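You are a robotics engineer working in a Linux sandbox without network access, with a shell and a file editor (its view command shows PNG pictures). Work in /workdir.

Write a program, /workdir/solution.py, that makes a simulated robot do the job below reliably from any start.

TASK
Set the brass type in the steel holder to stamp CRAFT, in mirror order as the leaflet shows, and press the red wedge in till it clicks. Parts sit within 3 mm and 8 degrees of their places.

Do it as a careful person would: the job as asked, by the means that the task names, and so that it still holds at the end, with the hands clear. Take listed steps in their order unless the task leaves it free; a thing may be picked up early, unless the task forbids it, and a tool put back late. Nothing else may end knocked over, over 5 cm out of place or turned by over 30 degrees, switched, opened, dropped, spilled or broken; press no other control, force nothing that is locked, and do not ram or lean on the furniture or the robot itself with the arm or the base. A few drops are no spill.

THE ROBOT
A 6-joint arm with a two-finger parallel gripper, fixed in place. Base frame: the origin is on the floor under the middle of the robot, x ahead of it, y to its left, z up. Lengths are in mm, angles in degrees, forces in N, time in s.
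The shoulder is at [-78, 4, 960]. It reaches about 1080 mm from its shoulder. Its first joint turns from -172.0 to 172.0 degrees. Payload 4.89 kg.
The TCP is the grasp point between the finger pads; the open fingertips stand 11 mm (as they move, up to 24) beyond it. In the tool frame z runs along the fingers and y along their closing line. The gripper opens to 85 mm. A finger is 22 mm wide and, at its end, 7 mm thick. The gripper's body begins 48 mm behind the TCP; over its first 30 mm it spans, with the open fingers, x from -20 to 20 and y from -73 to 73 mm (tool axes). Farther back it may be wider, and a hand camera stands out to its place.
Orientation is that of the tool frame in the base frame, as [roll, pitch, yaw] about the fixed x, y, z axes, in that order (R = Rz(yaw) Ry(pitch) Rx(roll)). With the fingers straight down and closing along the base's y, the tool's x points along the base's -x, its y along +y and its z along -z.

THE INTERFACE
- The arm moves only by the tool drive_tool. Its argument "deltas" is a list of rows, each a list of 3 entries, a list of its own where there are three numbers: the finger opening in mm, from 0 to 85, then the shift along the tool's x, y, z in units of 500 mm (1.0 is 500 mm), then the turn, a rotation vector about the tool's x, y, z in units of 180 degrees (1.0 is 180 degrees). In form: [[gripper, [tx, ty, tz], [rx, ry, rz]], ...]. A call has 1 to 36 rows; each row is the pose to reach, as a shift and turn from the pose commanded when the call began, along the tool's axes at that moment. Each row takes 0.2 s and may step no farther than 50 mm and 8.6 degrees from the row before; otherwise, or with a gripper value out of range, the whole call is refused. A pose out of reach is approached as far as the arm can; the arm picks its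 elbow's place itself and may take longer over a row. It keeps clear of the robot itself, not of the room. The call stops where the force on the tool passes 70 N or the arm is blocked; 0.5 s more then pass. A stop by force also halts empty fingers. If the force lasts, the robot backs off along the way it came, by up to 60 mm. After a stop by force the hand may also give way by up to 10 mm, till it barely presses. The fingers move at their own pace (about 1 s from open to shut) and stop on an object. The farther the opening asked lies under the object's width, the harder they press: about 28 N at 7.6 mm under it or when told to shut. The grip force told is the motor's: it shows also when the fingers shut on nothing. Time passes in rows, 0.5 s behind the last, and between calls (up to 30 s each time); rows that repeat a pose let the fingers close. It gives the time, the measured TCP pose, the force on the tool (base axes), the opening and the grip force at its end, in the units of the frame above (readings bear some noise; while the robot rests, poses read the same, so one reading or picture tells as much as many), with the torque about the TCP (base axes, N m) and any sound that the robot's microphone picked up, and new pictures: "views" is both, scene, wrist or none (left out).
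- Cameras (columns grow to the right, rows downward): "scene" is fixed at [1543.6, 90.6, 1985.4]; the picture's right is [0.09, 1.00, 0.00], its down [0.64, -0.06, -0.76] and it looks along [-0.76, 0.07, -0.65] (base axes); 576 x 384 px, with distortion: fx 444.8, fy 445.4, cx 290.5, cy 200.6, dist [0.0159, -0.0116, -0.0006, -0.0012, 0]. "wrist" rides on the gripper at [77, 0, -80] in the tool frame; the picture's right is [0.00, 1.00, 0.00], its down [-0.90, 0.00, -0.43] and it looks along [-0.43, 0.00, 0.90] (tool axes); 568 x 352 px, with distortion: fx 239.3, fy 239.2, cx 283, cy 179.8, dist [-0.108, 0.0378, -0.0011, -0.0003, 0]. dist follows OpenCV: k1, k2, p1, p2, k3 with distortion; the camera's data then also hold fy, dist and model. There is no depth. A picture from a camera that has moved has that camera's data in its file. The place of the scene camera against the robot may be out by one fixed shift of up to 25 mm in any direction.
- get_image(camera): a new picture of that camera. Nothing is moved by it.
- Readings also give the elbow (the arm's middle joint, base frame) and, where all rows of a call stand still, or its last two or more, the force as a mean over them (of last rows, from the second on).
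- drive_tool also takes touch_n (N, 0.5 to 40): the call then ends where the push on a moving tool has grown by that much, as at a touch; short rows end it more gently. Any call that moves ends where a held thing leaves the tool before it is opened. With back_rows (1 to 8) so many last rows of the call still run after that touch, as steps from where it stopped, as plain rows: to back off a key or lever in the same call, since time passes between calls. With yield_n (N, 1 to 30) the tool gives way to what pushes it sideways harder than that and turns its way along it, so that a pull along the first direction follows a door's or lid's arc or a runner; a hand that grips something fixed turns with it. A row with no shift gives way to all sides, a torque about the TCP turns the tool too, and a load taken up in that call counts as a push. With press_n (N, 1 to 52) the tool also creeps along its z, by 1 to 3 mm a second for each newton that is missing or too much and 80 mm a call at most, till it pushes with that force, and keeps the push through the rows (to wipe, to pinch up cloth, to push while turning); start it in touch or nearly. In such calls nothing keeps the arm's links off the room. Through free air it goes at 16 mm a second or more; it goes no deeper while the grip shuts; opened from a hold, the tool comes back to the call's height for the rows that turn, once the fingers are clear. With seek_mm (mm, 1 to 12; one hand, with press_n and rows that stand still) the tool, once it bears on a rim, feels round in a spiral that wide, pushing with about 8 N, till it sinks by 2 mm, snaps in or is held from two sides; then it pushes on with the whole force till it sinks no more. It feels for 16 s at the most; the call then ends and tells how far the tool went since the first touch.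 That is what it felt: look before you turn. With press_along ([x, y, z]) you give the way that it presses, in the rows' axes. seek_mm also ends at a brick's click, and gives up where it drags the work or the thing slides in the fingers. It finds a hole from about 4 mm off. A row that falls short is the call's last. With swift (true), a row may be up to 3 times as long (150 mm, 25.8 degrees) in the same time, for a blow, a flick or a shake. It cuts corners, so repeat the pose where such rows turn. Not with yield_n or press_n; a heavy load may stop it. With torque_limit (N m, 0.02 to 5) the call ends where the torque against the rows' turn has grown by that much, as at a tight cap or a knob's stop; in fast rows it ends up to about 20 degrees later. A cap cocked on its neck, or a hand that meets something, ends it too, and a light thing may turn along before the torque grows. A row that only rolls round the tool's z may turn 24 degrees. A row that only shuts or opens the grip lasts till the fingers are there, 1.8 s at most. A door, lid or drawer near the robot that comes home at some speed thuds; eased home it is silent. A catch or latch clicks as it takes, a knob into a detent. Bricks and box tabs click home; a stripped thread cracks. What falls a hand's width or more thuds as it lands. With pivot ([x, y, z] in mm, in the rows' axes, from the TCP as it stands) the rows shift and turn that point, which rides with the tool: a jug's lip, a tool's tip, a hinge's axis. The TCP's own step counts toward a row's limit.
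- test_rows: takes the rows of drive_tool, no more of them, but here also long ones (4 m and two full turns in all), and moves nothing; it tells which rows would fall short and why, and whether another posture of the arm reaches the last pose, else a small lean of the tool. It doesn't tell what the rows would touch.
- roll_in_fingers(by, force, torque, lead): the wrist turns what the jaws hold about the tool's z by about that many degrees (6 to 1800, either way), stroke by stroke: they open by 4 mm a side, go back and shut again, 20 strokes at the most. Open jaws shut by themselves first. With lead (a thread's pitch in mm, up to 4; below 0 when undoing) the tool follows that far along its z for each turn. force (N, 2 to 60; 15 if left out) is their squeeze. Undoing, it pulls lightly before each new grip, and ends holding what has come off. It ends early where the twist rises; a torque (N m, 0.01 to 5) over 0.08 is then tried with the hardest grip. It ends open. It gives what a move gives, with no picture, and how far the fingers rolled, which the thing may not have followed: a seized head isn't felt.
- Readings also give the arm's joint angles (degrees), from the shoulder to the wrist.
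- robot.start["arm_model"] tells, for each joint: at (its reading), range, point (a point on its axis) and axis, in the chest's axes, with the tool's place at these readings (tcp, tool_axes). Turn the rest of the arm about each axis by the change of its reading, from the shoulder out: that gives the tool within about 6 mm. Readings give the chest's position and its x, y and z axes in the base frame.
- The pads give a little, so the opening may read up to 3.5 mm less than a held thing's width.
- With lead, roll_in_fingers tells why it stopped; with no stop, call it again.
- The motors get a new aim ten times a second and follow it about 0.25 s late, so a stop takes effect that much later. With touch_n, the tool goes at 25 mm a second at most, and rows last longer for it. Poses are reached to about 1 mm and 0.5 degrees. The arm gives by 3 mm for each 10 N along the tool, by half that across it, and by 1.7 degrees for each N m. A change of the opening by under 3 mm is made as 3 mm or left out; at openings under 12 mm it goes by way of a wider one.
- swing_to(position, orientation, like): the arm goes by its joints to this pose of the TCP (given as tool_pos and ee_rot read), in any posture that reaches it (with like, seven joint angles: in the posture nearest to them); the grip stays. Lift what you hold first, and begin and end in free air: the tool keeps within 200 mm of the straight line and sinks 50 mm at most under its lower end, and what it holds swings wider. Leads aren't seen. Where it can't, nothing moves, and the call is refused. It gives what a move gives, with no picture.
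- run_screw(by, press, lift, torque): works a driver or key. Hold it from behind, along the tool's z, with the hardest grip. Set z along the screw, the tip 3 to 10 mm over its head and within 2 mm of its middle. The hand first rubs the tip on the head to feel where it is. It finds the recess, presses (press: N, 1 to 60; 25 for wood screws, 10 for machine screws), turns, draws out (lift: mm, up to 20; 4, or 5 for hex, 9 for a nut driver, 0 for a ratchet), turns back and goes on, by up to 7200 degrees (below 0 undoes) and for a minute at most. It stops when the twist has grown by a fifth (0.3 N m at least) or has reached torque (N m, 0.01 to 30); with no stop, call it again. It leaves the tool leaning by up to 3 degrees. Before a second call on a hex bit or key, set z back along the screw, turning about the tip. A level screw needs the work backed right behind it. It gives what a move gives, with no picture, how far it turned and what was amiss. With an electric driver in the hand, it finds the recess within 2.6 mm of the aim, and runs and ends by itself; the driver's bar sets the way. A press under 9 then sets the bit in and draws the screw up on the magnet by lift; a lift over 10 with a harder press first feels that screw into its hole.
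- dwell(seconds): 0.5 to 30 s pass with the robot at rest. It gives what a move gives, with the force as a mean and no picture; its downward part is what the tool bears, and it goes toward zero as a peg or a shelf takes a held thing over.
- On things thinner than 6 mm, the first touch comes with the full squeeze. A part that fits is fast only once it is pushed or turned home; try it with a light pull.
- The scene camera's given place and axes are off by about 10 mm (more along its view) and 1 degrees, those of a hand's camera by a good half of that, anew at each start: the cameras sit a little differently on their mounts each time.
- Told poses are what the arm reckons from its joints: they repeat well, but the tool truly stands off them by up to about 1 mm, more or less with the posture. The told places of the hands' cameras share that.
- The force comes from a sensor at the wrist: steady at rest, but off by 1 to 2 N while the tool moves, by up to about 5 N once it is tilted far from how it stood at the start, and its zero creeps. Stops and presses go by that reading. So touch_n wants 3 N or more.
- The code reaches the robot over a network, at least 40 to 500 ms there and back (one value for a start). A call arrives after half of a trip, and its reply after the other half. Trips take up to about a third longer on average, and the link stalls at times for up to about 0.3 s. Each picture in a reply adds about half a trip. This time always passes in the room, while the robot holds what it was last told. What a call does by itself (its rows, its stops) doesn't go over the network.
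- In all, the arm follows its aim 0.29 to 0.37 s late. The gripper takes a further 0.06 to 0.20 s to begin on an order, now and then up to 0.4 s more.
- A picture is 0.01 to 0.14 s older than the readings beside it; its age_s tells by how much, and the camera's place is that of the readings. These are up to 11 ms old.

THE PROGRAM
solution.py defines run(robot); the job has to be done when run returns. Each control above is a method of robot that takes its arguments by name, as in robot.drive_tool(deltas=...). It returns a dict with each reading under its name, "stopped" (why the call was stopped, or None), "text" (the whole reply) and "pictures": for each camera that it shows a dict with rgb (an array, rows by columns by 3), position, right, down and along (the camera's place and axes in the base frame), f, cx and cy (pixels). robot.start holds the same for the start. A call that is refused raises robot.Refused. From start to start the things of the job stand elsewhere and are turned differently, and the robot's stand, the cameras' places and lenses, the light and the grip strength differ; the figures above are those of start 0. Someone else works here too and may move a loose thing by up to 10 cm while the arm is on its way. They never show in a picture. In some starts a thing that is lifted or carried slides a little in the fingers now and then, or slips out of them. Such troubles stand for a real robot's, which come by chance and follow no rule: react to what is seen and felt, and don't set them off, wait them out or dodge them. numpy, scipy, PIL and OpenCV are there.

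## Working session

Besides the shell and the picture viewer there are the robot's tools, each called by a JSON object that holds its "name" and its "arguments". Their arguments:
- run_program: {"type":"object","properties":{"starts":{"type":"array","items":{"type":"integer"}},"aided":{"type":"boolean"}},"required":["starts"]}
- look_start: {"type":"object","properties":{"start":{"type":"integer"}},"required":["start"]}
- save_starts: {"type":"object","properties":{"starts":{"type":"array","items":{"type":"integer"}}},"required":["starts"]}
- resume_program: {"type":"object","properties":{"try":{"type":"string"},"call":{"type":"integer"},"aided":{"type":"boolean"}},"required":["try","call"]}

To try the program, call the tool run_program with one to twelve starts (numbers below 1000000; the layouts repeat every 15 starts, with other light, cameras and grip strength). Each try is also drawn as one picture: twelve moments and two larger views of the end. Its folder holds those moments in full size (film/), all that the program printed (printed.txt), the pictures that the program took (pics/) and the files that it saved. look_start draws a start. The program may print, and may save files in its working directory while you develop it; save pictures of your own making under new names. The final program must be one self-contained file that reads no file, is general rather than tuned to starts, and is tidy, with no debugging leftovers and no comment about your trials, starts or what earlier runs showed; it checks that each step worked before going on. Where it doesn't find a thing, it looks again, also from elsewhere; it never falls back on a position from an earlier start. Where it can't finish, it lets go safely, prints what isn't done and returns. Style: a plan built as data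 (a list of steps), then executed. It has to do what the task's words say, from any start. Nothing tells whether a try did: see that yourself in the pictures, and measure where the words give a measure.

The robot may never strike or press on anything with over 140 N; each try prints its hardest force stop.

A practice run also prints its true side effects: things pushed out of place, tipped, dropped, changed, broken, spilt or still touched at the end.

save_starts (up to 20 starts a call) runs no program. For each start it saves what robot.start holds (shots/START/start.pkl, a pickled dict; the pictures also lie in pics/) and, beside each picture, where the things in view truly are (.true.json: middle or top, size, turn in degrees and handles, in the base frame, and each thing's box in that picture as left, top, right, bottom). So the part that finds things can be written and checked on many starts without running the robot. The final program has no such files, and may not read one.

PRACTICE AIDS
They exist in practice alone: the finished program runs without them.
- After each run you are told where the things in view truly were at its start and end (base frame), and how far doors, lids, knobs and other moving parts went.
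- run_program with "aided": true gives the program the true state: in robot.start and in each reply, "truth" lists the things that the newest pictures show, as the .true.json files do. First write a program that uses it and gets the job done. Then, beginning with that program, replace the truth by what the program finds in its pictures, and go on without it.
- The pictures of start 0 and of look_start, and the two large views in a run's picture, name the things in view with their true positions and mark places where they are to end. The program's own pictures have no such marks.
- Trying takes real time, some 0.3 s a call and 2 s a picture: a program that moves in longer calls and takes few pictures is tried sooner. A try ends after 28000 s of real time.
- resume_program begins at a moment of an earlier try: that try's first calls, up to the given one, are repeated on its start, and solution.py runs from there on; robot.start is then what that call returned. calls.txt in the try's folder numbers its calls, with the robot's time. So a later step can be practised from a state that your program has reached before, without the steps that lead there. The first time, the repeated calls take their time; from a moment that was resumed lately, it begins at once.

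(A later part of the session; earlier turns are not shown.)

```bash
cd /workdir && cat dev/50_pilot.py dev/51_eye.py
```

```text
# ---------------------------------------------------------------- moving among the things

HOUSING = 66.0          # the radius of the wrist's housings
CROSSING = 42.0         # the hand and its load cross the bench above this height
HOVER = 55.0


@functools.lru_cache(maxsize=None)
def hand_points(gap):
    """Points on the hand in the tool frame, and the room that each wants beyond that of the fingers."""
    fingers = np.concatenate([lattice(block, (3, 4, 2)) for block in finger_blocks(gap)])
    body = [42 * bearing(angle) + z * UP for angle in range(0, 360, 20) for z in range(-78, -200, -17)]
    bulk = np.r_[body, lattice(corners((55, -22, -110), (100, 22, -66)), (4, 4, 4))]
    return np.r_[fingers, bulk], np.r_[np.zeros(len(fingers)), np.full(len(bulk), 5.0)]


class Pilot:
    """Moves the hand, and the part that it holds, clear of the things on the bench."""

    def __init__(self, arm):
        self.arm = arm
        self.bench = None
        self.held = None
        self.grasp = None
        self.failures = []

    @property
    def load(self):
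        """The pose of the held part."""
        return self.arm.pose @ inverse(self.grasp.pose)

    def clearance(self, pose, gap, part=None, crossing=False):
        """The least room round the hand at a pose. The part that it is to take or to carry is no obstacle."""
        points, extra = hand_points(round(gap))
        load = place(inverse(self.grasp.pose), lattice(part.box, (4, 4, 4))) if crossing and part else np.zeros((0, 3))
        points = np.r_[place(pose, np.r_[points, load]), self.arm.posture(pose)[4]]
        extra = np.r_[extra, np.zeros(len(load)), [HOUSING] * 3]
        above = points[:, 2] - extra - self.bench.height - crossing * CROSSING
        return min((self.bench.room(points, part) - extra).min(), 4 * above.min())

    def cost(self, pose, gap, part):
        """How awkward it is to work at a pose; infinite where the hand can't get there."""
        if not self.arm.reaches(pose):
            return np.inf
        clearance = self.clearance(pose, gap, part)
        if clearance < 1:
            return np.inf
        _, bend, swivel, roll, _ = self.arm.posture(pose)
        failed = sum(norm(pose[:3, 3] - other[:3, 3]) < 8 and norm(rotvec(inverse(pose) @ other)) < 20
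                     for other in self.failures)
        return (0.12 * max(0, 35 - bend) + 0.04 * max(0, abs(swivel - 90) - 30) + 0.02 * max(0, abs(roll) - 110)
                + 0.06 * max(0, 13 - clearance) ** 2 + 5 * failed)

    def raised(self, pose, lift):
        return self.arm.within_reach(shift(z=max(lift, 0)) @ pose, min(self.arm.posture(pose)[1], 14))

    def route(self, goal, gaps):
        """The corners of the lowest clear way up, over and down to the goal."""
        arm, start = self.arm, self.arm.aim
        for least, top in itertools.product((6, 1), np.arange(min(start[2, 3], goal[2, 3]), self.bench.height + 330, 12)):
            ends = [self.raised(pose, top - pose[2, 3]) for pose in (start, goal)]
            plumb = [arm.within_reach(shift(*pose[:3, 3]) @ hanging(yaw_and_swing(pose)[0]), 20) for pose in ends]
            for way in (ends, [ends[0], *plumb, ends[1]]):
                poses = itertools.chain(way[:1], *(arm.line(a, b, 10) for a, b in zip(way, way[1:])))
                if all(arm.reaches(pose, 8) and self.clearance(pose, gap, self.held, True) >= least
                       for pose in poses for gap in gaps):
                    return way
        raise Trouble("there is no clear way")

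    def travel(self, goal, opening=None):
        opening = None if self.held else opening
        way = self.route(goal, {round(self.arm.gap), round(self.arm.gap if opening is None else opening)})
        self.go(way[0])
        for pose in way[1:]:
            self.go(pose, opening)
        self.go(goal)

    def go(self, goal, opening=None):
        """A straight move through free air."""
        step = inverse(self.arm.aim) @ goal
        if norm(step[:3, 3]) + norm(rotvec(step)) > 0.05 or opening not in (None, self.arm.opening):
            self.check(self.arm.move(goal, 30 if self.held else ROW_MM, opening))

    def approach(self, goal):
        """A slow straight move that ends at a touch."""
        for _ in range(2):
            stop = self.arm.follow(self.arm.line(self.arm.aim, goal, 5), touch_n=6.0)
            if not stop:
                break
            self.check()
        else:
            self.failures.append(goal)
        self.check(stop)

    def settle(self, goal):
        """Takes out the arm's small error of place."""
        error = goal[:3, 3] - self.arm.pose[:3, 3]
        if 0.3 < norm(error) < 4:
            self.go(shift(*error) @ self.arm.aim)

    def feel(self, way, force=4.0, stride=1.2):
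        touched = self.arm.feel(way, force, stride)
        self.check()
        return touched

    def rise(self, lift=HOVER):
        self.go(self.raised(self.arm.aim, lift))

    def check(self, stop=None):
        """Raises Trouble where the held part is gone or the arm has stopped short."""
        if self.held and (self.arm.gap < self.grasp.width - 5 or "left the tool" in self.arm.reply["text"]):
            part, self.held = self.held, None
            part.pose, part.sure = part.resting(self.arm.pose @ inverse(self.grasp.pose), self.bench.height), False
            raise Trouble(f"{part.name} slipped out of the fingers")
        if stop:
            raise Trouble(stop)


# ---------------------------------------------------------------- finding the things

CALIBRATION_VIEWS = [(-135, 0, 150, 0), (-45, 20, 150, 0), (45, 0, 150, 0), (135, 20, 150, 0),
                     (90, -15, 200, 20), (0, 0, 220, 15), (-90, -15, 200, 20)]


class Eye:
    """Keeps the model of the bench up to date with the camera on the hand."""

    def __init__(self, robot, pilot):
        self.robot, self.pilot, self.arm = robot, pilot, pilot.arm
        self.lens = inverse(self.arm.pose) @ View(robot.start["pictures"]["wrist"]).told
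        self.mount = np.zeros(6)

    @property
    def bench(self):
        return self.pilot.bench

    def snap(self):
        view = View(self.robot.get_image(camera="wrist")["pictures"]["wrist"], self.mount, gap=self.arm.gap)
        view.tool = view.told @ inverse(self.lens)
        return view

    def look(self, target, yaw=None, lean=0, distance=170, high=10, play=30):
        """A picture of a point, so many degrees above the middle, from about this side; None if there is no such place."""
        if yaw is None:
            yaw, play = yaw_and_swing(self.arm.aim)[0], 180
        gap = self.arm.gap if self.pilot.held else OPEN
        changes = itertools.product(range(-play, play + 1, 15), (0, -12, 12, -24, 24), (0, 40))
        for spin, tip, back in sorted(changes, key=lambda change: np.abs(change) @ (1, 3, 2)):
            hand = hanging(yaw + spin, lean + tip)
            camera = hand @ self.lens @ turn(x=high)
            pose = shift(*(target - (distance + back) * camera[:3, 2] - camera[:3, 3])) @ hand
            if self.arm.reaches(pose, 20) and self.pilot.clearance(pose, gap, self.pilot.held, True) > 8:
                self.pilot.travel(pose, OPEN)
                return self.snap()
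        return None

    def overviews(self, point):
        """Sets of pictures from higher up: first round a point, then round all the bench."""
        inward = self.arm.outward(self.bench.middle)[0] + 180
        ring = [self.bench.middle + 150 * bearing(inward + angle) for angle in range(45, 360, 90)]
        for targets in ([point], ring):
            views = [self.look(target, inward + side, 10, 260, 8, 60) for side in (70, -70) for target in targets]
            yield [view for view in views if view]

    # The first survey

    def survey(self):
        """Finds the bench with the type on it, measures the camera's place, and notes where everything lies."""
        areas = likely_areas(View(self.robot.get_image(camera="scene")["pictures"]["scene"]), self.arm)
        azimuth = self.arm.outward(tool_pose(self.robot.start)[:3, 3])[0]
        around = [self.arm.foot * [1, 1, 0] + 750 * bearing(azimuth + side) + USUAL_HEIGHT * UP for side in (0, 40, -40)]
        for area in areas[:1] + around + areas[1:]:
            pairs = self.sweep(area)
            views = list({view: None for pair in pairs for view in pair})
            if pairs and len(letters := self.chart(pairs, views, area)) >= 3:
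                break
        else:
            raise Trouble("the type is not to be seen")
        close, height = self.calibrate(letters)
        letters = self.chart(pairs, views + close, np.mean([part.pose[:3, 3] for part in letters], 0), height)
        self.locate_holder([views])
        wedge = self.bench.parts[WEDGE]
        for point in self.leads(wedge, views, self.bench.middle)[:1]:
            wedge.pose = shift(*point) @ turn(y=90)

    def sweep(self, area):
        """Pairs of pictures from high up, to both sides of a point. The camera leads, to see what lies ahead."""
        azimuth, radius = self.arm.outward(area)
        middle = self.arm.foot * [1, 1, 0] + np.clip(radius, 600, 740) * bearing(azimuth) + (USUAL_HEIGHT + 250) * UP
        self.pilot.go(self.arm.within_reach(shift(z=max(0, middle[2] - self.arm.aim[2, 3])) @ self.arm.aim, 25), 0)
        while abs(spin := azimuth - self.arm.outward(self.arm.aim[:3, 3])[0]) > 45:
            self.pilot.go(shift(*self.arm.foot) @ turn(z=30 * np.sign(spin)) @ shift(*-self.arm.foot) @ self.arm.aim)
        pairs = []
        for side in (90, -90):
            views, tall = [], np.zeros((0, 3))
            for offset in (-40, 40, 120, 200):
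                station = middle + offset * bearing(azimuth + side)
                if (np.linalg.norm((tall - station)[:, :2], axis=1) < 110).sum() > 100:
                    break
                self.pilot.go(self.arm.within_reach(shift(*station) @ hanging(azimuth + side, 10), 25))
                views.append(self.snap())
                if len(views) > 1:
                    points = relief(*views[-2:])
                    tall = points[points[:, 2] > middle[2] - 60]
            pairs += zip(views, views[1:])
        return pairs

    def chart(self, pairs, views, middle, height=None):
        """Builds the model of the bench from the pictures. Returns the letters of the word that they show."""
        points = np.concatenate([relief(*pair) for pair in pairs])
        if height is None:
            counts, heights = np.histogram(points[:, 2], np.arange(USUAL_HEIGHT - 200, USUAL_HEIGHT + 150, 4))
            height = heights[ndimage.gaussian_filter1d(np.float32(counts), 2).argmax()]
        self.pilot.bench = bench = Bench(np.r_[middle[:2], height], height, points, self.arm.foot)
        seen = [(view, *fit) for view in views for fit in find_letters(view, height + TYPE_HEIGHT)
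                if not bench.is_print(fit[1][:3, 3])]
        for _, letter, near, _ in seen:
            same = [(view, pose, match) for view, name, pose, match in seen
                    if name == letter and norm((pose - near)[:3, 3]) < 22]
            pose, miss = triangulate(same)
            if len(same) > 1 and miss < 8 and abs(pose[2, 3] - height) < 50:
                part = bench.parts[letter]
                part.sure = abs(part.foot(pose) - height) < 5
                part.pose = part.resting(pose, height) if part.sure else pose
                bench.adopt(part.pose, part.size)
        bench.chart()
        return [bench.parts[letter] for letter in WORD if bench.parts[letter].pose is not None]

    def calibrate(self, letters):
        """Looks at the letters from all round and fits the camera's place. Returns the views and the bench's height."""
        for part in sorted(letters, key=lambda part: abs(self.arm.outward(part.pose[:3, 3])[1] - 680)):
            face = (part.pose @ FACE)[:3, 3]
            inward = self.arm.outward(face)[0] + 180
            views = [view for yaw, *stance in CALIBRATION_VIEWS if (view := self.look(face, inward + yaw, *stance))]
            height, scatter = face[2], np.inf
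            for least in (0.78, 0.86):
                sightings = [(view, letter, view.project((pose @ FACE)[:3, 3])) for view in views
                             for letter, pose, _ in find_letters(view, height, least=least)
                             if letter in WORD and not self.bench.is_print(pose[:3, 3])]
                if len(views) >= 5 and len(sightings) >= 10:
                    height, scatter = fit_mount(sightings, height)
            if scatter < 0.7:
                return views, height - TYPE_HEIGHT
            self.mount[:] = 0
        raise Trouble("the pictures of the type do not agree")

    # The holder

    def locate_holder(self, sets=None):
        """Picks the holder out in sets of pictures and measures it from both ends."""
        bench, old = self.bench, self.bench.holder
        top = bench.height + HOLDER[2]
        for views in sets or self.overviews(old[:3, 3]):
            for pose, _ in find_holders(views, top, Grid(bench.middle, 400, 2.0)) if views else []:
                if bench.is_print(pose[:3, 3]):
                    continue
                if old is not None and pose[:3, 0] @ old[:3, 0] < 0:
                    pose = pose @ turn(z=180)
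                close = [self.look(pose[:3, 3], heading(pose[:3, 0]) + end, 0, 175, 12) for end in (0, 180)]
                close = [view for view in close if view] or [self.look(pose[:3, 3])]
                if close[0]:
                    pose, share = fit_holder(close, pose, bench.screens())
                    if share > 0.5:
                        bench.move_holder(pose)
                        bench.adopt(pose @ shift(z=-HOLDER[2] / 2), HOLDER)
                        bench.chart()
                        return
        if not sets:
            raise Trouble("the holder is not to be seen")
        self.locate_holder(itertools.chain(self.overviews(bench.middle), []))

    def confirm_holder(self, view):
        """Refits the holder where it is thought to be. Returns whether the picture bears it out."""
        pose, share = fit_holder([view], self.bench.holder, self.bench.screens())
        if share > 0.42:
            self.bench.move_holder(pose)
        return share > 0.42

    # The loose parts

    def leads(self, part, views, near):
        """Points where the pictures show something like the part, the likeliest first."""
        bench, points = self.bench, []
        for view in views:
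            points += [(point, 1) for point in blobs(view, part, bench.height + 10, bench.screens(part))]
            if part.name != WEDGE:
                points += [(pose[:3, 3], 4) for rise in (0, 18)
                           for letter, pose, _ in find_letters(view, bench.height + TYPE_HEIGHT + rise) if letter == part.name]
        points = [(point, weight) for point, weight in points if norm(point - bench.middle) < 500 and not bench.is_print(point)]
        ranks = [norm(point - near) - 60 * min(4, sum(w for p, w in points if norm(p - point) < 20)) for point, _ in points]
        chosen = []
        for k in np.argsort(ranks):
            if all(norm(points[k][0] - point) > 25 for point in chosen):
                chosen.append(points[k][0])
        return chosen

    def locate(self, part):
        """Finds out where and how the part lies: where it was, else wherever wider pictures lead."""
        last = self.bench.middle if part.pose is None else part.pose[:3, 3]
        if part.pose is not None and self.examine(part, last):
            return
        for views in self.overviews(np.r_[last[:2], self.bench.height]):
            for view in views:
                self.refresh(view, part)
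            if any(self.examine(part, point) for point in self.leads(part, views, last)[:4]):
                return
        raise Trouble(f"{part.name} is not to be seen")

    def examine(self, part, point):
        """Looks for the part near a point, from several sides, and notes its pose. Returns whether it is there."""
        bench, glyphs, patches, yaw = self.bench, [], [], None
        for spin in (0, 120, -120):
            view = self.look(point, yaw and yaw + spin, play=45)
            if view is None:
                continue
            yaw = yaw or yaw_and_swing(view.tool)[0]
            fits = [fit for rise in (0, 18) if part.name != WEDGE
                    for fit in find_letters(view, bench.height + TYPE_HEIGHT + rise, point, 50, 0.78) if fit[0] == part.name]
            near = [p for p in blobs(view, part, point[2], bench.screens(part)) if norm(p - point) < 45]
            if fits:
                glyphs.append((view, *max(fits, key=lambda fit: fit[2])[1:]))
            if near:
                patches.append((view, min(near, key=lambda p: norm(p - point))))
            if not glyphs and not patches:
                return False
            point = glyphs[-1][1][:3, 3] if glyphs else patches[-1][1]
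        pose = self.read_glyph(part, glyphs) if len(glyphs) > 1 else None
        if pose is None and len(patches) > 1:
            pose = self.read_outline(part, *map(list, zip(*patches)))
        if pose is None:
            return False
        part.pose, part.sure = part.steadied(pose, bench.height), True
        bench.adopt(part.pose, part.size)
        bench.chart()
        return True

    def read_glyph(self, part, glyphs):
        """The pose of a letter whose glyph shows in several pictures, or None."""
        pose, miss = triangulate(glyphs)
        pose, match = fit_letter([view for view, _, _ in glyphs], part.name, pose, FREE)
        return pose if miss < 4 and match > 0.85 else None

    def read_outline(self, part, views, points):
        """The pose of a part from its outline in these pictures and in low ones of its sides, or None."""
        middle, miss = crossing(views, points)
        if miss > 10 or not -5 < middle[2] - self.bench.height < 70:
            return None
        hidden = self.bench.screens(part), self.bench.rim(middle)
        part.pose = guess_pose(views, part, middle, *hidden)[0][0]
        sides = [self.look(part.pose[:3, 3], heading((part.pose @ quarter)[:3, 0]), -18, 125, 0, 15)
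                 for quarter in part.quarters(part.pose)]
        views += [view for view in sides if view]
        for pose, misfit in guess_pose(views, part, part.pose[:3, 3], *hidden):
            if misfit < 0.2 and not part.shows_glyph(pose):
                return pose
            if misfit < 0.2:
                pose, match = max((fit_letter(views, part.name, pose @ turn(z=yaw), FREE) for yaw in range(0, 360, 90)),
                                  key=lambda fit: fit[1])
                if match > 0.75:
                    return pose
        return None

    def refit(self, part, view, pose, slack=LEVEL, yaw=0.0):
        """The part's pose in a picture, near the expected one, or None if it isn't there."""
        if part.shows_glyph(pose):
            pose, match = fit_letter([view], part.name, pose, slack, yaw)
            return pose if match > 0.8 else None
        hidden = () if part is self.pilot.held else (self.bench.screens(part), self.bench.rim(pose[:3, 3]))
        pose, misfit = fit_outline([outline_misfit(view, part, pose[:3, 3], *hidden)], pose, slack, yaw)
        return pose if misfit < 0.2 else None

    def refresh(self, view, without=None):
        """Notes the loose parts that a picture shows away from where they were."""
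        bench = self.bench
        found = [(bench.parts[letter], pose) for letter, pose, _ in find_letters(view, bench.height + TYPE_HEIGHT, least=0.9)]
        wedge = bench.parts[WEDGE]
        if wedge.pose is not None and view.sees(wedge.pose[:3, 3]):
            last = wedge.pose[:3, 3]
            points = sorted(blobs(view, wedge, last[2]), key=lambda point: norm(point - last))
            found += [(wedge, shift(*(point - last)) @ wedge.pose) for point in points[:1] if norm(point - last) < 130]
        for part, pose in found:
            moved = part.pose is None or norm((pose - part.pose)[:2, 3]) > 22
            if moved and part not in (without, self.pilot.held, *bench.seated) and not bench.is_print(pose[:3, 3]):
                part.pose, part.sure = pose, False
```

```bash
cd /workdir && cat dev/52_hand.py dev/53_job.py
```

```text
# ---------------------------------------------------------------- taking hold and letting go

LEANS = (0, 7, -7, 14, -14, 22, -22)
TIPPINGS = ((-30, 60), (60, -30))
SPREAD = 12.0           # how much wider than a part the fingers open
REGRASP = 9.0           # the cost of setting a part down and taking it anew


@dataclass
class Grasp:
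    pose: np.ndarray    # of the tool, in the part's frame
    width: float
    cost: float
    lean: float         # of the tool when it sets the part down


def make_grasp(part, quarter, lean, ahead, lift, lean_down):
    """Fingers on two sides of a part, their lowest corner lift above its foot, their tips ahead of its middle."""
    length, width, height = np.abs(quarter[:3, :3].T) @ part.size
    tips = shift(ahead, 0, lift - height / 2 + PAD * abs(np.sin(np.radians(lean)))) @ hanging(0, lean)
    side = place(inverse(tips), lattice(corners((-length / 2, 0, -height / 2), (length / 2, 0, height / 2)), (12, 1, 12)))
    covered = length * height * np.mean((np.abs(side[:, 0]) < PAD) & (side[:, 2] < 0))
    cost = 0.1 * min(abs(lean), 30) + 0.03 * max(0, 150 - covered) + 0.2 * max(0, 22 - width)
    return Grasp(quarter @ tips @ shift(z=-fingertip(width)), width, cost, lean_down)


def setting_grasps(part):
    """Grasps of an upright part that keep the fingers above the holder and behind the part's leading face."""
    lift = SLOT_DEPTH + (6.0 if part.name == WEDGE else 1.5)
    grasps = []
    for side, lean in itertools.product((1, -1), LEANS):
        slope = max(0, -side * np.tan(np.radians(lean))) * (TYPE_HEIGHT - lift)
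        ahead = side * (part.size[0] / 2 - 1.5 - PAD * np.cos(np.radians(lean)) - slope)
        grasps.append(make_grasp(part, turn(z=90 - 90 * side), lean, ahead, lift, lean))
    return grasps


def carrying_grasps(part, pose):
    return [make_grasp(part, quarter, lean, ahead, share * np.abs(quarter[:3, 2]) @ part.size, lean)
            for quarter in part.quarters(pose) for lean in (*LEANS, -30, 30) for ahead in (0, 5, -5) for share in (0.25, 0.55)]


def tipping_grasps(part, pose):
    """Grasps from which a quarter turn about the fingers' closing line brings the part's top further up."""
    grasps = []
    for quarter, (lean, lean_down), lift in itertools.product(part.quarters(pose), TIPPINGS, (2.5, 6.0)):
        half = np.abs(quarter[:3, 0]) @ part.size / 2
        rising = -np.sign(lean)
        if rising * quarter[2, 0] > quarter[2, 2] + 0.5:
            ahead = rising * max(0, 2.5 + PAD * abs(np.sin(np.radians(lean_down))) - half)
            grasps.append(make_grasp(part, quarter, lean, ahead, lift, lean_down))
    return grasps


class Hand:
    """Picks parts up the right way round, setting them down in between where one grasp won't do."""

    def __init__(self, pilot, eye):
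        self.pilot, self.eye, self.arm = pilot, eye, pilot.arm

    @property
    def bench(self):
        return self.pilot.bench

    def ranked(self, part, pose, grasps):
        """The grasps that can be made with the part at this pose, each with its cost, the best first."""
        costs = [grasp.cost + self.pilot.cost(pose @ grasp.pose, grasp.width + SPREAD, part) for grasp in grasps]
        return [(costs[k], grasps[k]) for k in np.argsort(costs) if costs[k] < np.inf]

    def fitting(self, part, goals):
        """The best grasps with which the part can be brought to all these poses. The wedge goes in either way round."""
        grasps = []
        for grasp in setting_grasps(part):
            cost = grasp.cost + max(self.pilot.cost(goal @ grasp.pose, grasp.width + SPREAD, part) for goal in goals)
            if cost < np.inf:
                grasps.append(replace(grasp, cost=cost))
        if not grasps:
            raise Trouble(f"the place of {part.name} is out of reach")
        return sorted(grasps, key=lambda grasp: grasp.cost)[:8]

    def direct(self, part, pose, fitting):
        """The cost, the grasp and the part's pose for taking it straight to the holder."""
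        turns = (0, 180) if part.name == WEDGE else (0,)
        options = [(cost, grasp, pose @ turn(z=yaw)) for yaw in turns if tilt(pose) < 25
                   for cost, grasp in self.ranked(part, pose @ turn(z=yaw), fitting)]
        return min(options, key=lambda option: option[0], default=(np.inf, None, pose))

    def outlook(self, part, pose, fitting):
        """What it will still cost to get the part to the holder from this pose."""
        if tilt(pose) < 45:
            return self.direct(part, pose, fitting[:3])[0]
        ranked = self.ranked(part, pose, tipping_grasps(part, pose))
        return (REGRASP + 4) * round(tilt(pose) / 90) + (ranked[0][0] if ranked else np.inf)

    def resting_place(self, part, grasp, fitting):
        """The cost and the pose of the best place to set the part down from this grasp."""
        options = [(np.inf, None)]
        for (rank, spot), yaw in itertools.product(enumerate(self.bench.spots(part)), range(0, 360, 30)):
            pose = hanging(yaw, grasp.lean) @ inverse(grasp.pose)
            pose = part.resting(shift(*(spot - pose[:3, 3])) @ pose, self.bench.height)
            cost = 0.3 * rank + self.pilot.cost(pose @ grasp.pose, grasp.width + SPREAD, part)
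            if cost < min(options, key=lambda option: option[0])[0]:
                options.append((cost + min(self.outlook(part, pose, fitting), 50), pose))
        return min(options, key=lambda option: option[0])

    def transfer(self, part, fitting):
        """The cost of the best way to set the part down elsewhere, and the grasp for it."""
        options = [(np.inf, None)]
        for grasps in (tipping_grasps(part, part.pose), carrying_grasps(part, part.pose)):
            for cost, grasp in self.ranked(part, part.pose, grasps)[:3]:
                options.append((cost + REGRASP + self.resting_place(part, grasp, fitting)[0], grasp))
        return min(options, key=lambda option: option[0])

    def fetch(self, part, goals):
        """Ends with the part in the hand, in a grasp that suits these poses."""
        for _ in range(12):
            if not part.sure:
                self.eye.locate(part)
            fitting = self.fitting(part, goals)
            cost, grasp, part.pose = self.direct(part, part.pose, fitting)
            detour, other = self.transfer(part, fitting) if cost > REGRASP + fitting[0].cost else (np.inf, None)
            if min(cost, detour) == np.inf:
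                raise Trouble(f"the fingers can't get at {part.name}")
            if cost <= detour:
                if self.pick(part, grasp):
                    return
            elif self.pick(part, other):
                self.set_aside(fitting)
        raise Trouble(f"{part.name} can't be taken the right way round")

    def pick(self, part, grasp):
        """Lifts the part. Returns False where the pictures on the way call for a new plan."""
        pilot, opening = self.pilot, grasp.width + SPREAD
        pilot.travel(pilot.raised(part.pose @ grasp.pose, HOVER), opening)
        for _ in range(3):
            view = self.eye.snap()
            self.eye.refresh(view, part)
            pose = self.eye.refit(part, view, part.pose)
            part.sure = pose is not None and norm((pose - part.pose)[:3, 3]) < 5
            part.pose = part.pose if pose is None else pose
            goal = part.pose @ grasp.pose
            if not part.sure or pilot.cost(goal, opening, part) == np.inf:
                return False
            if norm((goal - self.arm.pose)[:3, 3]) < 1.2:
                break
            pilot.approach(goal)
        part.sure = False
        if not -3.5 < self.arm.grip(0) - grasp.width < 2.5:
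            pilot.failures.append(goal)
            self.arm.grip(opening)
            raise Trouble(f"the fingers did not close on {part.name} as they should")
        pilot.held, pilot.grasp = part, replace(grasp, pose=shift(*inverse(part.pose)[:3, :3] @ ((self.arm.pose - goal)[:3, 3])) @ grasp.pose)
        pilot.rise(CROSSING + 4)
        return True

    def check_hold(self, view):
        """Measures how the held part sits in the fingers, with no more freedom than it has plainly used."""
        pilot, part = self.pilot, self.pilot.held
        part.pose, yaw = view.tool @ inverse(pilot.grasp.pose), heading(view.tool[:3, 0])
        pose = self.eye.refit(part, view, part.pose, (2, 0.5, 3, 0, 5, 0), yaw)
        if pose is not None and norm(rotvec(inverse(part.pose) @ pose)) < 7:
            slid = norm((pose - part.pose)[:3, 3]) > 2
            pose = self.eye.refit(part, view, part.pose, (2, 0.5, 3 * slid, 0, 0, 0), yaw)
        if pose is None or norm((pose - part.pose)[:3, 3]) > 8 or norm(rotvec(inverse(part.pose) @ pose)) > 15:
            raise Trouble(f"{part.name} has shifted in the fingers")
        part.pose, pilot.grasp = pose, replace(pilot.grasp, pose=inverse(pose) @ view.tool)

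    def set_aside(self, fitting):
        """Sets the held part down on a clear piece of the bench."""
        pilot, part, grasp = self.pilot, self.pilot.held, self.pilot.grasp
        for _ in range(3):
            pose = self.resting_place(part, grasp, fitting)[1]
            if pose is None:
                raise Trouble(f"there is no place to set {part.name} down")
            pilot.travel(pilot.raised(pose @ grasp.pose, HOVER))
            self.eye.refresh(self.eye.snap())
            if self.bench.room(pose[None, :3, 3], part)[0] > 22 and pilot.cost(pose @ grasp.pose, grasp.width + SPREAD, part) < np.inf:
                break
        pilot.approach(shift(z=9) @ pose @ grasp.pose)
        if not pilot.feel(-18 * UP):
            pilot.failures.append(pose @ grasp.pose)
            raise Trouble(f"{part.name} found no rest on the bench")
        self.release()

    def release(self):
        """Opens the fingers and rises clear."""
        pilot, part = self.pilot, self.pilot.held
        part.pose, part.sure, pilot.held = pilot.load, False, None
        self.arm.grip(pilot.grasp.width + SPREAD)
        pilot.approach(pilot.raised(self.arm.aim, 20))
        pilot.rise(HOVER - 20)


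# ---------------------------------------------------------------- the job

END = SLOT_LENGTH / 2 - 8.0     # how far from the slot's middle the wedge stands when it touches an end
RUN_UP = 5.0                    # a letter goes in this far short of its place and is slid home


def seat(letter):
    """Where along the slot the middle of a letter belongs."""
    before = WORD[:WORD.index(letter)]
    return SLOT_LENGTH / 2 - sum(TYPE_WIDTH[other] for other in before) - TYPE_WIDTH[letter] / 2


class Job:
    """The steps of the plan. Each raises Trouble unless it has seen or felt that it worked."""

    def __init__(self, robot):
        self.arm = Arm(robot)
        self.pilot = Pilot(self.arm)
        self.eye = Eye(robot, self.pilot)
        self.hand = Hand(self.pilot, self.eye)
        self.done = set()

    @property
    def bench(self):
        return self.pilot.bench

    def in_slot(self, part, x, lift=0.0):
        """The pose of a part that stands in the slot at x, or so far above its floor."""
        return self.bench.holder @ shift(x, 0, part.size[2] / 2 - SLOT_DEPTH + lift)

    def slot_place(self, part, pose):
        """Where the part's foot is: along the slot, across it, and above its floor."""
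        x, y, _ = place(inverse(self.bench.holder), pose[:3, 3])
        return np.array([x, y, part.foot(pose) - self.bench.holder[2, 3] + SLOT_DEPTH])

    def survey(self):
        self.eye.survey()

    def find_catch(self):
        """Only one end of the slot has the catch for the wedge. It does not show, but the wedge stands higher on it."""
        wedge, pilot = self.bench.parts[WEDGE], self.pilot
        self.hand.fetch(wedge, [self.in_slot(wedge, side * END, 6) for side in (1, -1)])
        steps = []
        for side in (1, -1):
            self.lower(side * (END - 7))
            floor, along = self.arm.pose[2, 3], side * self.bench.holder[:3, 0]
            pilot.go(shift(z=2.5) @ self.arm.aim)
            if not pilot.feel(13 * along, 3.0, 0.6):
                raise Trouble("the wedge did not meet the slot's end")
            pilot.go(shift(*(-0.3 * along)) @ self.arm.aim)
            if not pilot.feel(-5 * UP, 3.0, 0.5):
                raise Trouble("the wedge did not meet the slot's floor")
            steps.append(self.arm.pose[2, 3] - floor)
            pilot.go(shift(*(-2 * along)) @ self.arm.aim)
            pilot.approach(pilot.raised(self.arm.aim, 14))
        if not (0.7 < max(steps) < 2.0 and abs(min(steps)) < 0.5):
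            raise Trouble("the two ends of the slot could not be told apart")
        if steps[0] > steps[1]:
            self.bench.holder = self.bench.holder @ turn(z=180)

    def put_by(self):
        if self.pilot.held:
            wedge = self.pilot.held
            self.hand.set_aside(self.hand.fitting(wedge, [self.in_slot(wedge, 0.2 - END, 16)]))

    def set_letter(self, letter):
        part, pilot = self.bench.parts[letter], self.pilot
        self.clear_slot(part)
        self.hand.fetch(part, [self.in_slot(part, seat(letter) - RUN_UP, 8)])
        self.lower(seat(letter) - RUN_UP)
        pilot.go(shift(z=1.0) @ self.arm.aim)
        if not pilot.feel((RUN_UP + 6) * self.bench.holder[:3, 0], 3.0, 0.6):
            raise Trouble(f"{letter} did not meet what it is to stand against")
        pilot.feel(-4 * UP, 3.0, 0.6)
        self.hand.release()
        self.bench.seated.append(part)
        self.check_row(self.eye.snap())

    def put_wedge(self):
        wedge = self.bench.parts[WEDGE]
        self.clear_slot(wedge)
        self.hand.fetch(wedge, [self.in_slot(wedge, 0.2 - END, 16)])
        self.arm.sounds.clear()
        self.lower(0.2 - END)
        self.hand.release()
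        self.bench.seated.append(wedge)
        self.check_row()

    def press_wedge(self):
        pilot = self.pilot
        for force in (30.0, 40.0):
            self.hover(lambda: pilot.raised(self.pressing_pose(), 40))
            pose = self.pressing_pose()
            pilot.travel(pilot.raised(pose, 30))
            pilot.approach(shift(z=7) @ pose)
            pilot.settle(shift(z=7) @ pose)
            self.arm.slide(-(10 + 0.4 * force) * UP, 1.5, touch_n=force)
            pilot.rise(40)
            if any(word in sound for sound in self.arm.sounds for word in ("snap", "click")):
                return
            self.check_row()
        raise Trouble("the wedge did not click")

    def pressing_pose(self):
        """The shut fingertips on the middle of the wedge's head."""
        wedge, holder = self.bench.parts[WEDGE], self.bench.holder
        head = self.in_slot(wedge, -END) @ shift(z=wedge.size[2] / 2)
        options = []
        for yaw, lean in itertools.product(range(0, 360, 90), LEANS):
            pose = head @ hanging(yaw, lean) @ shift(PAD * np.sign(lean), 0, -fingertip(0))
            options.append((0.3 * abs(lean) + (yaw != 180) + self.pilot.cost(shift(z=4) @ pose, 0, wedge), pose))
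        cost, pose = min(options, key=lambda option: option[0])
        if cost == np.inf:
            raise Trouble("the wedge is out of reach")
        return pose

    def lower(self, x):
        """Lowers the held part to the floor of the slot, at x."""
        pilot, part = self.pilot, self.pilot.held
        for sideways in (0, 0.9, -0.9, 1.8, -1.8):
            self.hand.check_hold(self.hover(lambda: pilot.raised(self.in_slot(part, x) @ pilot.grasp.pose, 42)))
            goal = self.in_slot(part, x, SLOT_DEPTH + 3) @ shift(y=sideways) @ pilot.grasp.pose
            pilot.go(pilot.raised(goal, 14))
            pilot.settle(pilot.raised(goal, 14))
            touched = pilot.feel(goal[:3, 3] - self.arm.pose[:3, 3], 4.0, 2.5)
            if not touched:
                pilot.settle(goal)
                touched = pilot.feel(-11 * UP, 4.0, 1.2) or pilot.feel(-9 * UP, 3.0, 0.6)
            if touched and self.slot_place(part, pilot.load)[2] < 4.5:
                return
            pilot.approach(pilot.raised(self.arm.aim, 14))
        raise Trouble(f"{part.name} does not go into the slot")

    def hover(self, where):
        """Takes the shut hand to a place over the holder, and returns a picture that shows the holder to be there."""
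        for _ in range(3):
            self.pilot.travel(where(), 0)
            view = self.eye.snap()
            if self.eye.confirm_holder(view):
                return view
            self.eye.locate_holder()
        raise Trouble("the holder does not stay put")

    def clear_slot(self, coming):
        """Takes out whatever has got into the free part of the slot."""
        for part in self.bench.parts.values():
            if part.pose is not None and part not in (coming, *self.bench.seated) and part.name in (*WORD, WEDGE):
                if self.bench.on_holder(part.pose[:3, 3]):
                    self.hand.fetch(part, [self.in_slot(part, 0, 30)])
                    self.put_by()

    def check_row(self, view=None):
        """Checks that all that was set stands in its place; what doesn't, and all after it, is to be set anew."""
        bench, faults = self.bench, None
        for distance in (150, 170, 190):
            view = view or self.eye.look(bench.holder[:3, 3], heading(bench.holder[:3, 0]), 0, distance, 8, 105)
            if view and self.eye.confirm_holder(view):
                faults = [k for k, part in enumerate(bench.seated) if not self.stands(part, view)]
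                if not faults:
                    return
            else:
                self.eye.locate_holder()
            view = None
        if faults is None:
            raise Trouble("the row is not to be seen")
        astray, bench.seated = bench.seated[faults[0]:], bench.seated[:faults[0]]
        for part in astray:
            part.sure = False
        self.done -= {step for step in PLAN if step.part in [part.name for part in astray]}
        raise Trouble(f"{astray[0].name} is not in its place")

    def stands(self, part, view):
        expected = self.in_slot(part, 0.2 - END, 0.6) if part.name == WEDGE else self.in_slot(part, seat(part.name))
        pose = self.eye.refit(part, view, expected)
        if pose is not None:
            error = inverse(expected) @ pose
            if norm(error[:3, 3]) < 2.5 and norm(rotvec(error)) < 6:
                part.pose = pose
                return True
        return False

    def recover(self):
        """Gets the hand empty and clear after a step has failed."""
        if self.bench is None:
            return
        self.arm.follow(self.arm.line(self.arm.aim, self.pilot.raised(self.arm.aim, self.bench.height + 110 - self.arm.aim[2, 3]), 8))
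        self.pilot.check()
        if self.pilot.held:
            part = self.pilot.held
            self.hand.set_aside(self.hand.fitting(part, [self.in_slot(part, 0, 30)]))


@dataclass(frozen=True)
class Step:
    says: str
    action: object
    arguments: tuple = ()
    part: str = None


PLAN = [
    Step("find the type, the wedge and the holder", Job.survey),
    Step("feel which end of the slot takes the wedge", Job.find_catch),
    Step("stand the wedge aside", Job.put_by),
    *[Step(f"set {letter}", Job.set_letter, (letter,), letter) for letter in WORD],
    Step("put the wedge in", Job.put_wedge, (), WEDGE),
    Step("press the wedge till it clicks", Job.press_wedge, (), WEDGE),
    Step("look the work over", Job.check_row),
]
TROUBLES = 14


def run(robot):
    job, troubles = Job(robot), 0
    while troubles < TROUBLES and (steps := [step for step in PLAN if step not in job.done]):
        try:
            steps[0].action(job, *steps[0].arguments)
            job.done.add(steps[0])
        except (Trouble, robot.Refused) as trouble:
            print(f"Could not {steps[0].says}: {trouble}.")
            troubles += 1
            try:
                job.recover()
            except (Trouble, robot.Refused) as trouble:
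                print(f"Could not free the hand: {trouble}.")
    undone = [step.says for step in PLAN if step not in job.done]
    print("Not done: " + "; ".join(undone) + "." if undone else f"{WORD} is set and the wedge has clicked.")
```

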